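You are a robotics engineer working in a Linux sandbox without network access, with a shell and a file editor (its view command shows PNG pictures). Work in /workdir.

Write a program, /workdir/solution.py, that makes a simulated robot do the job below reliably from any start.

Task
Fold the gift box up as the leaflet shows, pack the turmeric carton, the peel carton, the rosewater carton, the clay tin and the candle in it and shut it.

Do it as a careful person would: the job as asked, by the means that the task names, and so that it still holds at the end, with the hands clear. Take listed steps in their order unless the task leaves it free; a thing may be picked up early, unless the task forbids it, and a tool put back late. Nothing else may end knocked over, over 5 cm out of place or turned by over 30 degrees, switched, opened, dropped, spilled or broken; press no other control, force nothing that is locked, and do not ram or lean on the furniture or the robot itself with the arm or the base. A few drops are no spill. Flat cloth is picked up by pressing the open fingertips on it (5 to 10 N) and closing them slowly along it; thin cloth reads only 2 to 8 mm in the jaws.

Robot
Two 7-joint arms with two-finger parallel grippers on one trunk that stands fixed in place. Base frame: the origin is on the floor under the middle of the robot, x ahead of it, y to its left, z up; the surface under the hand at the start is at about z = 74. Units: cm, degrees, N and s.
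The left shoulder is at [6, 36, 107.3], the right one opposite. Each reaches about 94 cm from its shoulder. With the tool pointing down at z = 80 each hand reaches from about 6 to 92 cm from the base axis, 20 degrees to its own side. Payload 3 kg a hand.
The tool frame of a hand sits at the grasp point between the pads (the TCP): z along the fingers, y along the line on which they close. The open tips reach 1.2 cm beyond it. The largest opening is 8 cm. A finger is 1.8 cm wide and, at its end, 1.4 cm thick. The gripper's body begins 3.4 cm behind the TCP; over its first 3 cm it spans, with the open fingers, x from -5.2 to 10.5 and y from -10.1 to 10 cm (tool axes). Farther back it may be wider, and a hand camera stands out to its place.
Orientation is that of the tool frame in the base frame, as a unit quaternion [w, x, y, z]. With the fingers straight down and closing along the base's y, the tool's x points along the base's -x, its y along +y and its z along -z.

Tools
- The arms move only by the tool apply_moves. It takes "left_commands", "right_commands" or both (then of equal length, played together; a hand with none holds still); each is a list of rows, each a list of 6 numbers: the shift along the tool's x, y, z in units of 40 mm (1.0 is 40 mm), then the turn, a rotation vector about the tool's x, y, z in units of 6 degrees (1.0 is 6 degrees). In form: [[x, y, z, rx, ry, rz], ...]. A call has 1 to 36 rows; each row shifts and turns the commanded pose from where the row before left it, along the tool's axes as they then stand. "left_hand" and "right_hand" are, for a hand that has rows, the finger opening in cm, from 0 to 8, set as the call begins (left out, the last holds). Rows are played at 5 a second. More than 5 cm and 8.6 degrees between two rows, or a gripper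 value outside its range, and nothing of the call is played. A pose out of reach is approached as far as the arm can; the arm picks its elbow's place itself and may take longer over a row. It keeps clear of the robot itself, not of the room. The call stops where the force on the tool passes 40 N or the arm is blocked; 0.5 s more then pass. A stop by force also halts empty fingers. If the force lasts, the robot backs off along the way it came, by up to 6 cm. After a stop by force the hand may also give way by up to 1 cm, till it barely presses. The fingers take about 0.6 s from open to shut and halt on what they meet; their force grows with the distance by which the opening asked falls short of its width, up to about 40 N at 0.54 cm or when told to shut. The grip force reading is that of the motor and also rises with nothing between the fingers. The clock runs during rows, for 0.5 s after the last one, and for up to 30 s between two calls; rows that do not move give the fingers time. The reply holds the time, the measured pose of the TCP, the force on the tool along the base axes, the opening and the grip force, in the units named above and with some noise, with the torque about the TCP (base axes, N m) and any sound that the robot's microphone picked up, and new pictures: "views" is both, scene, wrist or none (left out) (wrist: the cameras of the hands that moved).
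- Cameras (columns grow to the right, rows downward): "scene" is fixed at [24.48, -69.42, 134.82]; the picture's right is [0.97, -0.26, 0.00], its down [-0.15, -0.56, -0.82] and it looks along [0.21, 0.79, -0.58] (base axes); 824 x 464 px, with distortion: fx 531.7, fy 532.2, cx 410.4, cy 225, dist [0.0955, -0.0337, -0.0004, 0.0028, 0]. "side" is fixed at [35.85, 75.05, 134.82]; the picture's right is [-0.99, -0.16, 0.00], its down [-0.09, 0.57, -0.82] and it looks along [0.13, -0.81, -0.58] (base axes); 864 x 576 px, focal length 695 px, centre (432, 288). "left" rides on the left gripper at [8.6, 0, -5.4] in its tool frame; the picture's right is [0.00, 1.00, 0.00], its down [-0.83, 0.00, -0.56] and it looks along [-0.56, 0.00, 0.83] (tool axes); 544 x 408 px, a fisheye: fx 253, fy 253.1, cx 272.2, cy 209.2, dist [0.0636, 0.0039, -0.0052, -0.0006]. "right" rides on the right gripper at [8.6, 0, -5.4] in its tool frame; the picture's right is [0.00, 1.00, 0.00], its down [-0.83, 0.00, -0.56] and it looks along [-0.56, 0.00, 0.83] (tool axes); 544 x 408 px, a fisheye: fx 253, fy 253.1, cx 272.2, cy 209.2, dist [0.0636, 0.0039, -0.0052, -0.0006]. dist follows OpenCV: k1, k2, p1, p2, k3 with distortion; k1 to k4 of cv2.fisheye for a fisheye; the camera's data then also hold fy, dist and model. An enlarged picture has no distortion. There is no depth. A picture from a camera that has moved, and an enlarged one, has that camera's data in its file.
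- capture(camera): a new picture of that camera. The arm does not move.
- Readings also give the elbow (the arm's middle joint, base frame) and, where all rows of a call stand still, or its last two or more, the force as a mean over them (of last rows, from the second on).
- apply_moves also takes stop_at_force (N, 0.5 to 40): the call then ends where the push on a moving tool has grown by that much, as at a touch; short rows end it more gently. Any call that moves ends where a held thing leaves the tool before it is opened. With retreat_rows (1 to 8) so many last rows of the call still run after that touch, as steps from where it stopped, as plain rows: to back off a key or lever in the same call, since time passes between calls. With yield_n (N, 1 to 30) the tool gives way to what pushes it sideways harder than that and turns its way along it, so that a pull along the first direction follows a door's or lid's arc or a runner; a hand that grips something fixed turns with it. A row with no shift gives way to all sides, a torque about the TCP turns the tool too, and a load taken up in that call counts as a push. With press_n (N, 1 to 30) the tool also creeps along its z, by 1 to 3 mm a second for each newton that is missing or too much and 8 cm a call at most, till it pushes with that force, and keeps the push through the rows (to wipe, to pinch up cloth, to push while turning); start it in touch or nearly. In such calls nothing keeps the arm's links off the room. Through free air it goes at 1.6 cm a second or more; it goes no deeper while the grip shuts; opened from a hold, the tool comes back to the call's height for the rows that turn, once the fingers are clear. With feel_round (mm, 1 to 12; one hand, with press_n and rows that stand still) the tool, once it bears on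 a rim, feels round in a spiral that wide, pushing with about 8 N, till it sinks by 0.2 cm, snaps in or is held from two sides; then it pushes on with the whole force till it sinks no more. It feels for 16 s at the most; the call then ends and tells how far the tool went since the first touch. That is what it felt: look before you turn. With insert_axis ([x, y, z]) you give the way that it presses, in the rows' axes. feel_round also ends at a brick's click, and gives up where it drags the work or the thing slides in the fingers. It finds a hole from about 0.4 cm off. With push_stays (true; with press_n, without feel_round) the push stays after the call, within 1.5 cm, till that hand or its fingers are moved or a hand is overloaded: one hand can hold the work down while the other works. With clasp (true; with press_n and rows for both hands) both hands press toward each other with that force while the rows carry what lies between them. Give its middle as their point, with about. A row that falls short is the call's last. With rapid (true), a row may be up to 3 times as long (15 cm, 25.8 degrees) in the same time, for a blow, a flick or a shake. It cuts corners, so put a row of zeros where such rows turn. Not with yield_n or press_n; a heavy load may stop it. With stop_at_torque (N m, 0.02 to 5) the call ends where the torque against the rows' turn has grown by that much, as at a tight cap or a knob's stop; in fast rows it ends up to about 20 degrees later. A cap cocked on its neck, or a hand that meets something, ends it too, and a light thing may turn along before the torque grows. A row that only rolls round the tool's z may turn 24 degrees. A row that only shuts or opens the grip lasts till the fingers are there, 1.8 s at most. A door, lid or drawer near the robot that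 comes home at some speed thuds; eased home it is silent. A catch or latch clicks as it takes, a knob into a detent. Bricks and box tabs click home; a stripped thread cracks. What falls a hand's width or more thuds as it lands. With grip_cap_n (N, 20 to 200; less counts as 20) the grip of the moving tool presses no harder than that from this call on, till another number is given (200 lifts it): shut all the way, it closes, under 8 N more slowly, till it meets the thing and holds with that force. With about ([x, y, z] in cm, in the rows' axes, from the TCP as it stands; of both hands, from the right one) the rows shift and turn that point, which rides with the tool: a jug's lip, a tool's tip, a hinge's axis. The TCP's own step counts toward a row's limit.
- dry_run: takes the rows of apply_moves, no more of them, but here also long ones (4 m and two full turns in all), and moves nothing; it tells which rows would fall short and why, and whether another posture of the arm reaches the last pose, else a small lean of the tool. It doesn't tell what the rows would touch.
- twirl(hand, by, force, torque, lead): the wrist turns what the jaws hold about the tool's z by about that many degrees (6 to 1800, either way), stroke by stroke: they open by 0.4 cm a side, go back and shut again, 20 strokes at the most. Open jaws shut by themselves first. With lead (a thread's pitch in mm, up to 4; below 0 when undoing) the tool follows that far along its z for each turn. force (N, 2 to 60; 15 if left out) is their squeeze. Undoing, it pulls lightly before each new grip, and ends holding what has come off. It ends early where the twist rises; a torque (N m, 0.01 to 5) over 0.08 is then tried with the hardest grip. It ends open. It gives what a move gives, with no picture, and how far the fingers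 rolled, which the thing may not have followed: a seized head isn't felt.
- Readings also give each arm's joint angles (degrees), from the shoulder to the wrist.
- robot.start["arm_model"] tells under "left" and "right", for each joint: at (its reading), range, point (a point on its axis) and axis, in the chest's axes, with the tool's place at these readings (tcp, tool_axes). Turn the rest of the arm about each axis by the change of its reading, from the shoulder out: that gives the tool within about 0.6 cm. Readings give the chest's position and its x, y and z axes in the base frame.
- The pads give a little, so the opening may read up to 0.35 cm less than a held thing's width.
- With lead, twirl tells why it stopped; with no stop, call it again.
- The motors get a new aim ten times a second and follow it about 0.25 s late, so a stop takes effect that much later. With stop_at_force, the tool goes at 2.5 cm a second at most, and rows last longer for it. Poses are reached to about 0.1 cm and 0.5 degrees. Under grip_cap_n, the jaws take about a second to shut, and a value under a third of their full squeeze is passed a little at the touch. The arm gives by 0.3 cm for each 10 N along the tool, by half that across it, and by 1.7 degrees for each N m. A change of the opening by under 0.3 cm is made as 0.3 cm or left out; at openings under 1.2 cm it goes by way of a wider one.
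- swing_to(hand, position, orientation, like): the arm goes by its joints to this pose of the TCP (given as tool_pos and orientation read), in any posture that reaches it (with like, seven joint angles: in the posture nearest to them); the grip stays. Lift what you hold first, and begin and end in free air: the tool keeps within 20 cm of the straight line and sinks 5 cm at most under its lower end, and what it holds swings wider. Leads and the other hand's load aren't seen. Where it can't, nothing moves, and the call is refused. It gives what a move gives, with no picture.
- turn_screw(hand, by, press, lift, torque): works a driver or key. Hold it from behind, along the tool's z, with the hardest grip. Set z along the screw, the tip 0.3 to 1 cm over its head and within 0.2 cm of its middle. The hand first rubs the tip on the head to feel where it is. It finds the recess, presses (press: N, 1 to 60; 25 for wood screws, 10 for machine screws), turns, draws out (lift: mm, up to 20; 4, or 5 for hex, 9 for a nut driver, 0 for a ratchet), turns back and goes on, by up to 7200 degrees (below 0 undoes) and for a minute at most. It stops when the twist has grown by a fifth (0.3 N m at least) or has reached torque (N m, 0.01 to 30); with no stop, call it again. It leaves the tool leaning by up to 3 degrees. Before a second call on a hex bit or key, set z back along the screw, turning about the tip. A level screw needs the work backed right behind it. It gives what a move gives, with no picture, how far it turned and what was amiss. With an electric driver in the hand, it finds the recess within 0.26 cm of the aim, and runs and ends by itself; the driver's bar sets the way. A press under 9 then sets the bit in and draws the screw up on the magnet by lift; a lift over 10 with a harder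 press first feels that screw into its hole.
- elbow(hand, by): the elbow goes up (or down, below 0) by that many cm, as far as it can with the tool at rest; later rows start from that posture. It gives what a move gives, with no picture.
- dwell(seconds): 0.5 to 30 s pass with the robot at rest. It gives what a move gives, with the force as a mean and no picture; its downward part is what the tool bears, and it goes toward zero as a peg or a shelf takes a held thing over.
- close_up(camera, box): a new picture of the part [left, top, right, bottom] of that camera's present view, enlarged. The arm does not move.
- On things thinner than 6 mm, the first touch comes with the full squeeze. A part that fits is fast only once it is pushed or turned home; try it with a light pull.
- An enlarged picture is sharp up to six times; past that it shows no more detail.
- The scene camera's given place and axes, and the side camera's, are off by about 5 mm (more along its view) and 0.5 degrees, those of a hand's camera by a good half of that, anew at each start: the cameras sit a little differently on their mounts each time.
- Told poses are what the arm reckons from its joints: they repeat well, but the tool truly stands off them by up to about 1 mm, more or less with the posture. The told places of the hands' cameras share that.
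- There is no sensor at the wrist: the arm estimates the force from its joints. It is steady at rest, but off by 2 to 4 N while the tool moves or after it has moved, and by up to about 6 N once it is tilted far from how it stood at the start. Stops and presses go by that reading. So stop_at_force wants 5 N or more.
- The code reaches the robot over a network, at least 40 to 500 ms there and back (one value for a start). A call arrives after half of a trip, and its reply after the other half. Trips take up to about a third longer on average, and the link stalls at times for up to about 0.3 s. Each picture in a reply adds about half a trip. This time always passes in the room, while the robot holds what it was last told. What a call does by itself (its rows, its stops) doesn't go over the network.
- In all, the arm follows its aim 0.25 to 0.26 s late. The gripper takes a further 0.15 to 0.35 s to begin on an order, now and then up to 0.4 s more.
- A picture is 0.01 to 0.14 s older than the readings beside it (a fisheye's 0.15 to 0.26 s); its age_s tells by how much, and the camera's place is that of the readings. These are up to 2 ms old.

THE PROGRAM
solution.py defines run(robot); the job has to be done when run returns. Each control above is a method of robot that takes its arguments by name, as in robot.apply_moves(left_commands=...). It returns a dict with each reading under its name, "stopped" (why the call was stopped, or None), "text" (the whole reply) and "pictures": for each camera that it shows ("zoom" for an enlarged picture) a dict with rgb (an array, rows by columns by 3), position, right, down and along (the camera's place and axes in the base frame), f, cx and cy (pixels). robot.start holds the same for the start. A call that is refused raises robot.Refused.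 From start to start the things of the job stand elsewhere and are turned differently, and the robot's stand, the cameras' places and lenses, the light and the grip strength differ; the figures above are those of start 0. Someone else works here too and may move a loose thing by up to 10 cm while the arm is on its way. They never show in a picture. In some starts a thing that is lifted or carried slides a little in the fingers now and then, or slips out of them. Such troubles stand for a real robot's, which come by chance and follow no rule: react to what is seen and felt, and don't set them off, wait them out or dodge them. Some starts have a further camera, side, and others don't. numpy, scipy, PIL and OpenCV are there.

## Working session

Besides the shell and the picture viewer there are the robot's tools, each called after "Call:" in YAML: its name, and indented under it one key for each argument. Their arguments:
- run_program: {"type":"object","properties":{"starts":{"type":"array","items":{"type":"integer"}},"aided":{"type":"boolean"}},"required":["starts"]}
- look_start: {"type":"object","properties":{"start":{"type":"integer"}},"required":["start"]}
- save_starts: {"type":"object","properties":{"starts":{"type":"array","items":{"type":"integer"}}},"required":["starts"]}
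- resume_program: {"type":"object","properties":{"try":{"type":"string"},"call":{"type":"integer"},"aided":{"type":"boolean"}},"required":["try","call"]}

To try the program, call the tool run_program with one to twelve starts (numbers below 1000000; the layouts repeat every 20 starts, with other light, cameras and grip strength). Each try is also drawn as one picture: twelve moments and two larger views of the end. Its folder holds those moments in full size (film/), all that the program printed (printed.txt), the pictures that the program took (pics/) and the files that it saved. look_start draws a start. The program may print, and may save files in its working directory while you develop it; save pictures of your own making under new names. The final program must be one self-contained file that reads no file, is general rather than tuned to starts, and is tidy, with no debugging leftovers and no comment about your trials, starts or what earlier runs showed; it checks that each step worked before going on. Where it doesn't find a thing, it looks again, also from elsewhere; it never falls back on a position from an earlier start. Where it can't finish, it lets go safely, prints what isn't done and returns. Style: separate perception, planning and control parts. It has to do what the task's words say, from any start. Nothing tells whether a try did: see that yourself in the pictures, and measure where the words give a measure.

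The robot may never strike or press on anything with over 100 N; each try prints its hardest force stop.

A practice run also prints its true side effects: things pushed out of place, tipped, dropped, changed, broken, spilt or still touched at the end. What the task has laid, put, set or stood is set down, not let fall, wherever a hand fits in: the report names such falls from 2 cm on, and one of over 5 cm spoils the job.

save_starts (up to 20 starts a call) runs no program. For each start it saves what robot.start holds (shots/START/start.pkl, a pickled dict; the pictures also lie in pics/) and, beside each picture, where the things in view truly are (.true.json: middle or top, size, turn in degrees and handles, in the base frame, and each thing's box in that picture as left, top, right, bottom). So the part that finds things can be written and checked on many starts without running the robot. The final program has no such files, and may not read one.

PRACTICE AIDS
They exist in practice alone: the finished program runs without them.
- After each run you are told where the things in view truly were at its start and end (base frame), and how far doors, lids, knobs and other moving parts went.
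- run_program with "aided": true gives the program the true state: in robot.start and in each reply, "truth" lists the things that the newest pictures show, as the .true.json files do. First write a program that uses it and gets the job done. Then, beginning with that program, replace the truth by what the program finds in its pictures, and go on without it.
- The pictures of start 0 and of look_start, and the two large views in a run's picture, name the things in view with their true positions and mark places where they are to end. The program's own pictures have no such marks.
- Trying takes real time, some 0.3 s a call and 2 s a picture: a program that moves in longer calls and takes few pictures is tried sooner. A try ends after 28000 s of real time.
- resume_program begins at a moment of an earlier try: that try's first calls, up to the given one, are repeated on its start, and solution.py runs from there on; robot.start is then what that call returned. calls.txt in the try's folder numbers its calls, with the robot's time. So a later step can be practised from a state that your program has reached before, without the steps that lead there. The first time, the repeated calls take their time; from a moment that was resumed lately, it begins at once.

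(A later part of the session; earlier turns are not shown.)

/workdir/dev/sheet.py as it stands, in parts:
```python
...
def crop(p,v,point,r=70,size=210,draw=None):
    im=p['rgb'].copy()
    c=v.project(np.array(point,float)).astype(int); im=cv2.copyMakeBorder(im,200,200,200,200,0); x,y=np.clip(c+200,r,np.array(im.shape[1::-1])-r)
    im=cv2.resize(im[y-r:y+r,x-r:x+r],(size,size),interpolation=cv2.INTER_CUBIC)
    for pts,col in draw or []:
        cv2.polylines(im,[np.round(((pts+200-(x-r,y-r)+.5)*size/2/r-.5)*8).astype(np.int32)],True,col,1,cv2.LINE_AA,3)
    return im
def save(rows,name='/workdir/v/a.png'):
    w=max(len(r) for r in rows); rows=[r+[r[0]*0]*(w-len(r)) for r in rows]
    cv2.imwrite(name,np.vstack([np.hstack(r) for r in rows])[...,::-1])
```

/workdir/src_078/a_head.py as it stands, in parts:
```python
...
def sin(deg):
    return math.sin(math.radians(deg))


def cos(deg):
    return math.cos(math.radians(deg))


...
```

View /workdir/runs/080_start203/film.png

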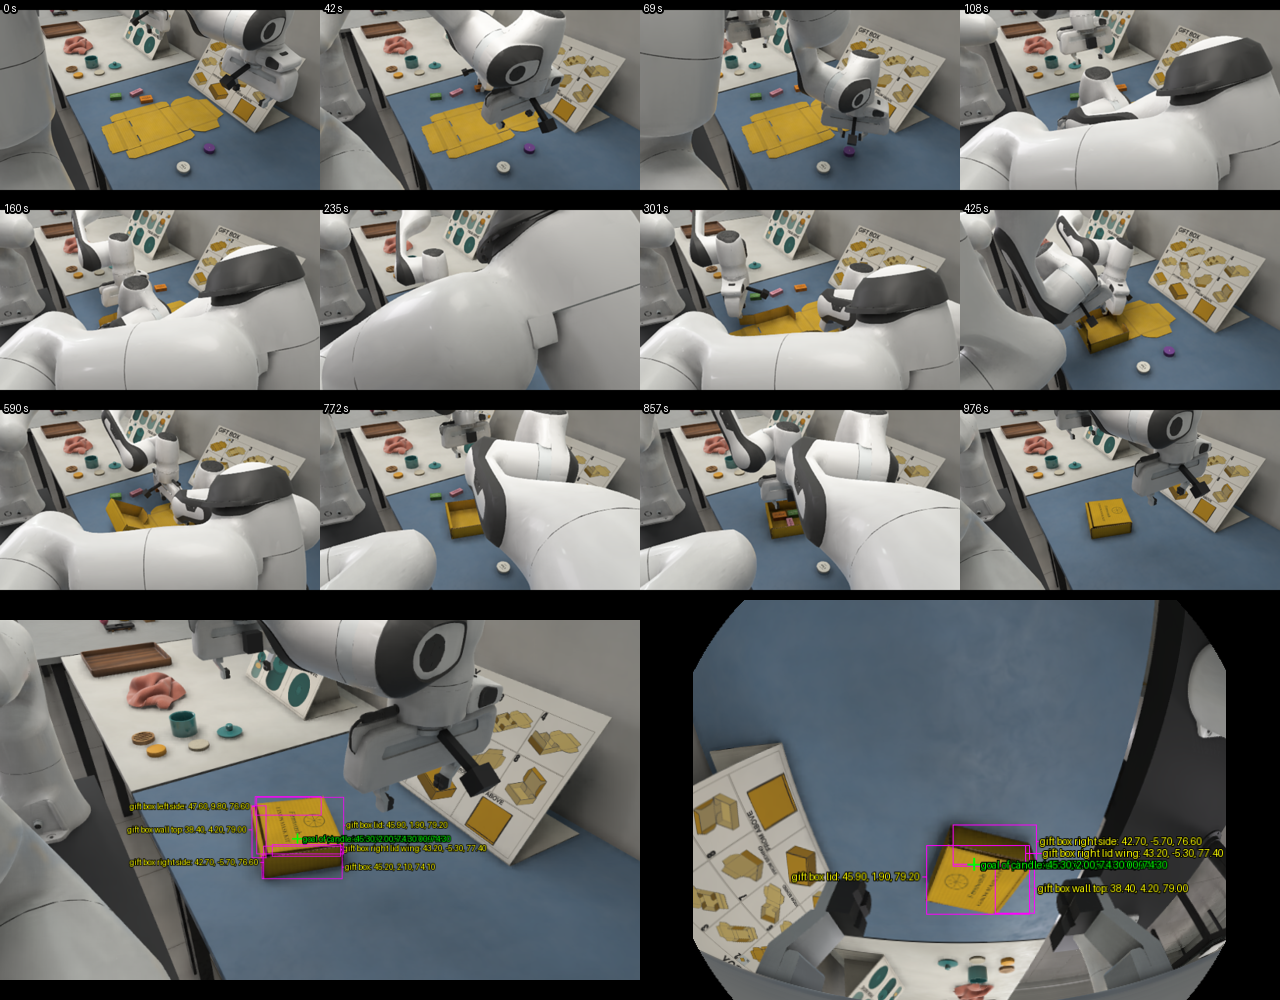

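```bash
cd /workdir; ls runs/080_start203 runs/080_start203/film; cat runs/080_start203/printed.txt; grep -rl "back wall turns" runs --include=*.txt | head; ls runs/080_start203/pics | tail -8; diff <(cat src/*.py) solution.py && echo same
```

```text
runs/080_start203:
calls.txt
film
film.png
pics
printed.txt
solution.py

runs/080_start203/film:
00_0s.png
01_42s.png
02_69s.png
03_108s.png
04_160s.png
05_235s.png
06_301s.png
07_425s.png
08_590s.png
09_772s.png
10_857s.png
11_976s.png
The box is folded, packed and shut.
407_right.json
407_right.png
411_left.json
411_left.png
422_left.json
422_left.png
423_right.json
423_right.png
same
```

```bash
cd /workdir && ls runs/079_start21/pics | tail -5; ls runs/079_start21; grep -n "back wall\|\"bw\"\|'bw'" dev/*.py | head -20; grep -rh "bw=" runs/07[0-8]*/printed.txt | tail -12 | cut -c1-260
```

```text
400_left.png
411_left.json
411_left.png
412_right.json
412_right.png
calls.pkl
calls.txt
ckpt.pkl
film
film.png
log.txt
pics
pics.pkl
printed.txt
solution.py
dev/lib.py:200:    out+=' | '+' '.join(f"{ab(n)}={g.truth[n]['now']:.0f}" for n in sorted(g.fresh) if 'now' in g.truth[n] and abs(g.truth[n]['now'])>0.6 and abs(g.truth[n]['now']-SEEN.get(n,0))>(.7 if n not in('lid','back wall') else -1) and not SEEN.update({n:g.truth[n]['now']}))
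dev/lib.py:201:    if 'lid' in g.fresh and 'back wall' not in g.fresh:
dev/t2.py:5:PIV={'left side':(0,8.15),'right side':(0,-8.15),'back wall':(7.4,0),'lid':(12.2,0),'lid flap':(25.98,0),'front wall':(-7.4,0),'wall top':(-12.26,0),'inner wall':(-12.85,0),'left lid wing':(19.1,7.7),'right lid wing':(19.1,-7.7),'left front ear':(-7.06,10.6),'right front ear':(-7.06,-10.6),'left back ear':(7.06,10.6),'right back ear':(7.06,-10.6)}
```

```bash
cd /workdir && python3 - <<'E'
from PIL import Image
ims=[Image.open(f'runs/080_start203/film/11_976s.png')]
print(ims[0].size)
import glob
fs=sorted(glob.glob('runs/080_start203/pics/*.png'))[-2:]
print(fs)
a=[Image.open(f).convert('RGB') for f in fs]
W=sum(i.width for i in a)*2; H=a[0].height*2
o=Image.new('RGB',(W//2*2//2*1,H//2*1)); 
o=Image.new('RGB',(sum(i.width for i in a),a[0].height))
x=0
for i in a: o.paste(i,(x,0)); x+=i.width
o=o.resize((int(o.width*1.4),int(o.height*1.4)),Image.LANCZOS); o.save('v/end203.png')
E
```

```text
(640, 400)
['runs/080_start203/pics/422_left.png', 'runs/080_start203/pics/423_right.png']
```

View /workdir/v/end203.png

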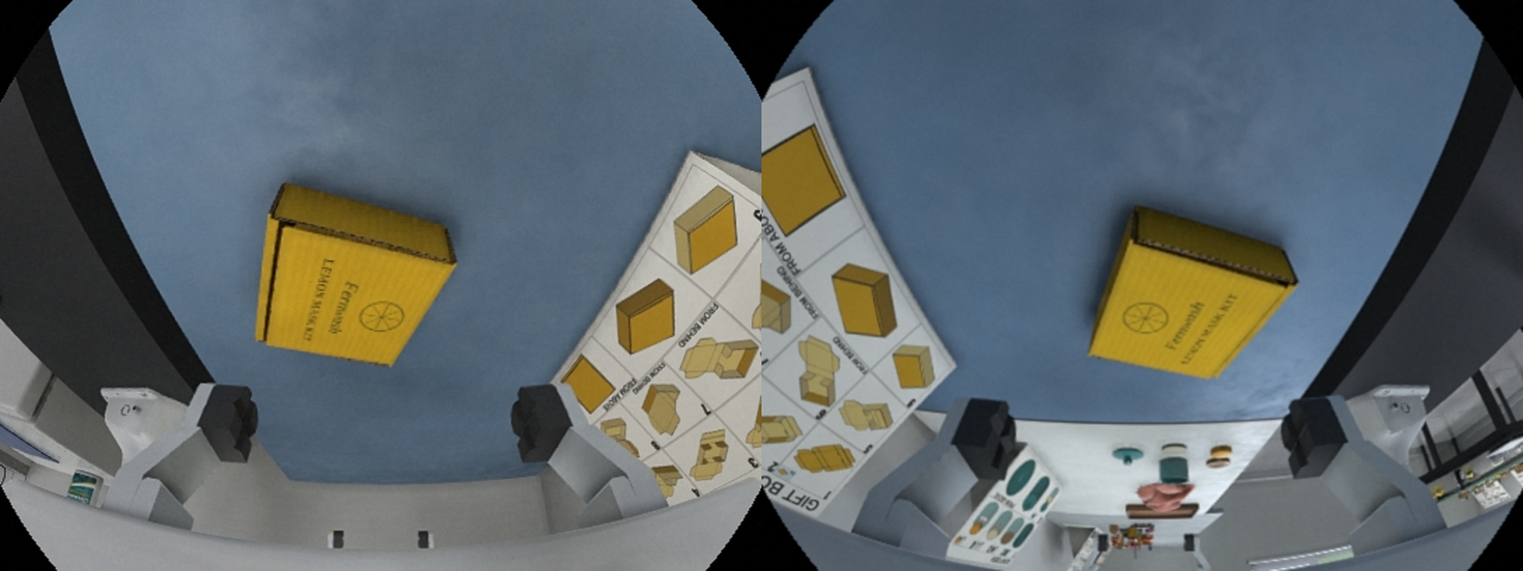

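```bash
cd /workdir && sed -n 190,215p dev/lib.py; grep -n "" runs/079_start21/log.txt | tail -25 | cut -c1-330; grep -h "TRUE\|truth" runs/079_start21/log.txt | tail -5 | cut -c1-300
```

```text
    h=HAND[s]; p,R=g.cmd[h]; q=B.inv(p)
    travel(g,h,(B.P((q[0]*.5,s*24,14)),R),op)
SEEN={}
def st(g,B,tag,*hs):
    out=f"[{g.n} {g.last['time_s']:.0f}s] {tag}:"
    f=lambda a,n=1:'('+' '.join(f'{x:.{n}f}' for x in a)+')'
    for h in hs:
        p,R=g.pose(h); e=B.R.T@(p-g.cmd[h][0]); ea=math.degrees(Rot.from_matrix(R.T@g.cmd[h][1]).magnitude())
        out+=f" {h[0].upper()} t{f(B.inv(p+R[:,2]*1.2),2)} e{f(e,2)}{ea:.0f} F{f(B.R.T@g.force(h))} o{g.last[h+'_opening']}"
    ab=lambda n:''.join(w[0] for w in n.split()) if ' ' in n else n
    out+=' | '+' '.join(f"{ab(n)}={g.truth[n]['now']:.0f}" for n in sorted(g.fresh) if 'now' in g.truth[n] and abs(g.truth[n]['now'])>0.6 and abs(g.truth[n]['now']-SEEN.get(n,0))>(.7 if n not in('lid','back wall') else -1) and not SEEN.update({n:g.truth[n]['now']}))
    if 'lid' in g.fresh and 'back wall' not in g.fresh:
        q=B.inv(g.truth['lid']['pivot'])
        if q[2]>.3: out+=f" bw~{math.degrees(math.atan2(q[2]-.15,q[0]-7.4)):.0f}"
    if 'gift box' in g.fresh: t=g.truth['gift box']; out+=f" | box{f(B.inv(t['centre']))} y{(t['yaw']+90-B.deg+180)%360-180:.0f} t{t['tilt']}"
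    snd=[l for l in g.last['text'].split('\n') if not l.startswith(('time_s','left_','right_','chest','left joints','right joints','stopped in','pictures')) and l.strip()]
    print(out,snd if snd else '')

def dry(g,h,path):
    rows=[];p0,R0=g.cmd[h]
    for p,R in path:
        rows.append([float(x) for x in list(R0.T@(p-p0)/4)+list(np.degrees(Rot.from_matrix(R0.T@R).as_rotvec())/6)]); p0,R0=p,R
    return g.r.dry_run(**{h+'_commands':rows})
347:[341 827s] set_down:1520<put_in R t(4.37 -2.88 7.44) e(-0.07 -0.01 -0.02) F(1 -2 -1) o4.16 |
348:[342 828s] set_down:1521<put_in R t(4.42 -2.89 9.96) e(-0.02 -0.02 0.00) F(-1 -1 -2) o7.97 |
349:   CONFIRM candle True 1 [] (4.6 -2.9 1.1) tip0 err(0.09 -0.06 0.00) true t0
350:== 14 check the packed box (after call 343)
351:[344 833s] look_at_box:1326<check_contents L t(4.18 15.04 21.82) e(0.02 0.00 -0.01) F(-1 1 2) o7.97 R t(13.88 -14.90 21.82) e(-0.02 0.02 -0.01) F(1 -1 -1) o7.97 |
352:   SEE 0.1s box(45.1 2.1 -17.7) err(0.07 -0.00)0.3 misfit 0.0000 f=0/56 fw=89/89 wt=73/84 iw=98/95 bw=32/34 f=58/56 ls=93/89 lfe=86/90 lbe=85/85 lw=99/94 rs=93/90 rfe=81/90 rbe=88/85 rw=99/95
353:== 15 shut the lid (after call 346)
354:[347 838s] swivel:1273<spread_elbows L t(4.14 15.10 21.84) e(-0.02 0.06 0.01) F(-0 0 0) o7.97 |
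355:[348 841s] swivel:1273<spread_elbows R t(13.88 -14.91 21.86) e(-0.01 0.01 0.03) F(1 -2 0) o7.97 |
356:[349 844s] hold_down:1575<shut_lid L t(-8.32 8.58 6.42) e(0.02 -0.01 0.02) F(1 2 1) o7.97 |
357:   STAYED True 0.0s misfit 0.0001
358:[351 847s] hold_down:1577<shut_lid L t(-8.43 8.52 3.72) e(-0.01 -0.03 0.85) F(0 1 21) o8.0 |
359:[352 850s] shut_lid:1877<shut R t(20.42 2.90 10.17) e(-0.09 0.02 0.03) F(1 -1 -2) o7.97 | ls=90
360:[353 857s] shut_lid:1880<shut R t(-5.03 2.75 9.32) e(-0.00 -0.02 0.07) F(2 -2 0) o7.97 | clay(40.9 0.3 75.1)y-141t0 lid=63
361:[354 858s] shut_lid:1881<shut R t(-3.17 2.77 8.87) e(-0.03 -0.01 0.08) F(2 -2 -1) o7.97 | lid=66
362:[355 863s] shut_lid:1885<shut R t(-2.24 2.81 6.14) e(0.01 0.03 0.07) F(-1 -0 -0) o8.0 | f=92 lid=81 lw=93
363:[356 866s] shut_lid:1887<shut R t(-3.91 2.73 5.98) e(0.03 -0.04 0.13) F(1 -2 2) o7.97 | f=89 lid=91
364:[357 868s] shut_lid:1888<shut R t(-3.90 2.71 7.88) e(0.04 -0.06 0.03) F(1 -1 -2) o7.97 |
365:[358 869s] shut_lid:1889<shut R t(-3.90 2.78 14.96) e(0.04 0.00 0.11) F(1 -2 -1) o7.97 |
366:[359 873s] look_at_box:1326<shut L t(-0.87 14.99 21.82) e(-0.07 -0.01 -0.01) F(0 2 -1) o7.97 R t(8.94 -15.00 21.88) e(0.01 -0.04 0.05) F(1 -1 -1) o7.97 | rw=94 rbe=89 lbe=89
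367:   SEE 0.1s box(45.0 2.0 -17.8) err(0.04 -0.07)0.2 misfit 0.0000 f=0/89 fw=91/89 wt=73/84 iw=98/95 bw=88/34 lid=91/91 f=88/89 ls=93/90 lfe=86/90 lbe=86/89 lw=99/93 rs=93/90 rfe=83/90 rbe=88/89 rw=99/94
368:== 16 take the hands away (after call 361)
369:[362 875s] withdraw:1906 L t(-4.57 23.69 26.78) e(-0.04 0.03 -0.02) F(0 0 -1) o7.97 R t(11.53 -25.80 26.82) e(-0.01 -0.00 0.02) F(2 -0 -2) o7.97 |
370:[363 879s] swivel:1273<withdraw L t(-4.58 23.68 26.82) e(-0.05 0.02 0.02) F(-1 1 -1) o7.97 |
371:[364 885s] swivel:1273<withdraw R t(11.51 -25.76 26.79) e(-0.02 0.04 -0.01) F(1 -1 -1) o7.97 |
```

```bash
cd /workdir && grep -h -o " bw=[0-9]*\( \|$\)" runs/*/log.txt runs/*/printed.txt 2>/dev/null | sort | uniq -c | sort -k2,2 -t= -n | tail -12; echo; grep -h -o "bw~[0-9]*" runs/*/log.txt runs/*/printed.txt 2>/dev/null | sort | uniq -c | sort -t~ -k2 -n | tail -8
python3 - <<'E'
import numpy as np, math
# back-wall angle implied by the true middles at the end of 080_start203: floor (45.2,2.1,74.1), lid (45.9,1.9,79.2), lid crease 90.5
for b in (33.6, 89):
    hinge=np.array([7.4,0.0]); top=hinge+4.9*np.array([math.cos(math.radians(b)),math.sin(math.radians(b))])
    a=math.radians(b+90.5); mid=top+6.9*np.array([math.cos(a),math.sin(a)])
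    print(b,'-> lid middle u,z',mid.round(1))
print('true: u',round(math.hypot(.7,.2),1),'z',round(79.2-74.1,1))
E
```

```text
      1  bw=40
      2  bw=43 
      1  bw=48 
      1  bw=52 
      1  bw=62 
      1  bw=82 
      1  bw=85 
      1  bw=87
      2  bw=87 
      8  bw=88 
      2  bw=89 
      5  bw=90 

      2 bw~86
      3 bw~87
      2 bw~88
      9 bw~89
      4 bw~90
     11 bw~91
      2 bw~92
      1 bw~96
33.6 -> lid middle u,z [7.6 8.4]
89 -> lid middle u,z [0.6 5. ]
true: u 0.7 z 5.1
```

```bash
cd /workdir && cat > dev/ends.py <<'E'
import sys,glob
from PIL import Image, ImageDraw
runs=sorted(glob.glob(f'runs/{sys.argv[1]}_start*'))
tiles=[]
for r in runs:
    f=sorted(glob.glob(r+'/pics/*_left.png'))[-1]
    im=Image.open(f).convert('RGB').crop((132,70,412,320)).resize((420,375),Image.LANCZOS)
    ImageDraw.Draw(im).text((4,4),r[5:],fill='white'); tiles.append(im)
n=3 if len(tiles)<=6 else 4
o=Image.new('RGB',(420*n,375*-(-len(tiles)//n)))
for i,t in enumerate(tiles): o.paste(t,(420*(i%n),375*(i//n)))
o.save('v/ends.png')
E
python3 dev/ends.py 080; grep -n -i "stop" runs/080_start618/calls.txt | grep -v stop_at | cut -c1-260 | head; head -c 900 runs/080_start618/calls.txt
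```

```text
1 3.8 s apply_moves
2 3.9 s capture
3 4.0 s capture
4 7.4 s apply_moves
5 7.5 s capture
6 7.6 s capture
7 13.0 s apply_moves
8 13.1 s capture
9 13.2 s capture
10 16.6 s apply_moves
11 16.7 s capture
12 16.8 s capture
13 23.2 s swing_to
14 27.2 s swing_to
15 31.2 s apply_moves
16 33.6 s apply_moves
17 33.6 s capture
18 35.7 s apply_moves
19 43.5 s apply_moves
20 44.6 s apply_moves
21 46.8 s apply_moves
22 50.0 s apply_moves
23 50.0 s capture
24 50.1 s capture
25 54.0 s apply_moves
26 54.0 s capture
27 56.3 s apply_moves
28 60.2 s apply_moves
29 64.2 s apply_moves
30 65.2 s apply_moves
31 68.0 s apply_moves
32 70.4 s apply_moves
33 74.8 s apply_moves
34 75.9 s apply_moves
35 76.0 s capture
36 76.1 s capture
37 79.9 s apply_moves
38 80.0 s capture
39 82.2 s apply_moves
40 86.2 s apply_moves
41 90.2 s apply_moves
42 91.1 s apply_moves
43 93.9 s apply_moves
44 95.7 s apply_moves
45 99.4 s app
```

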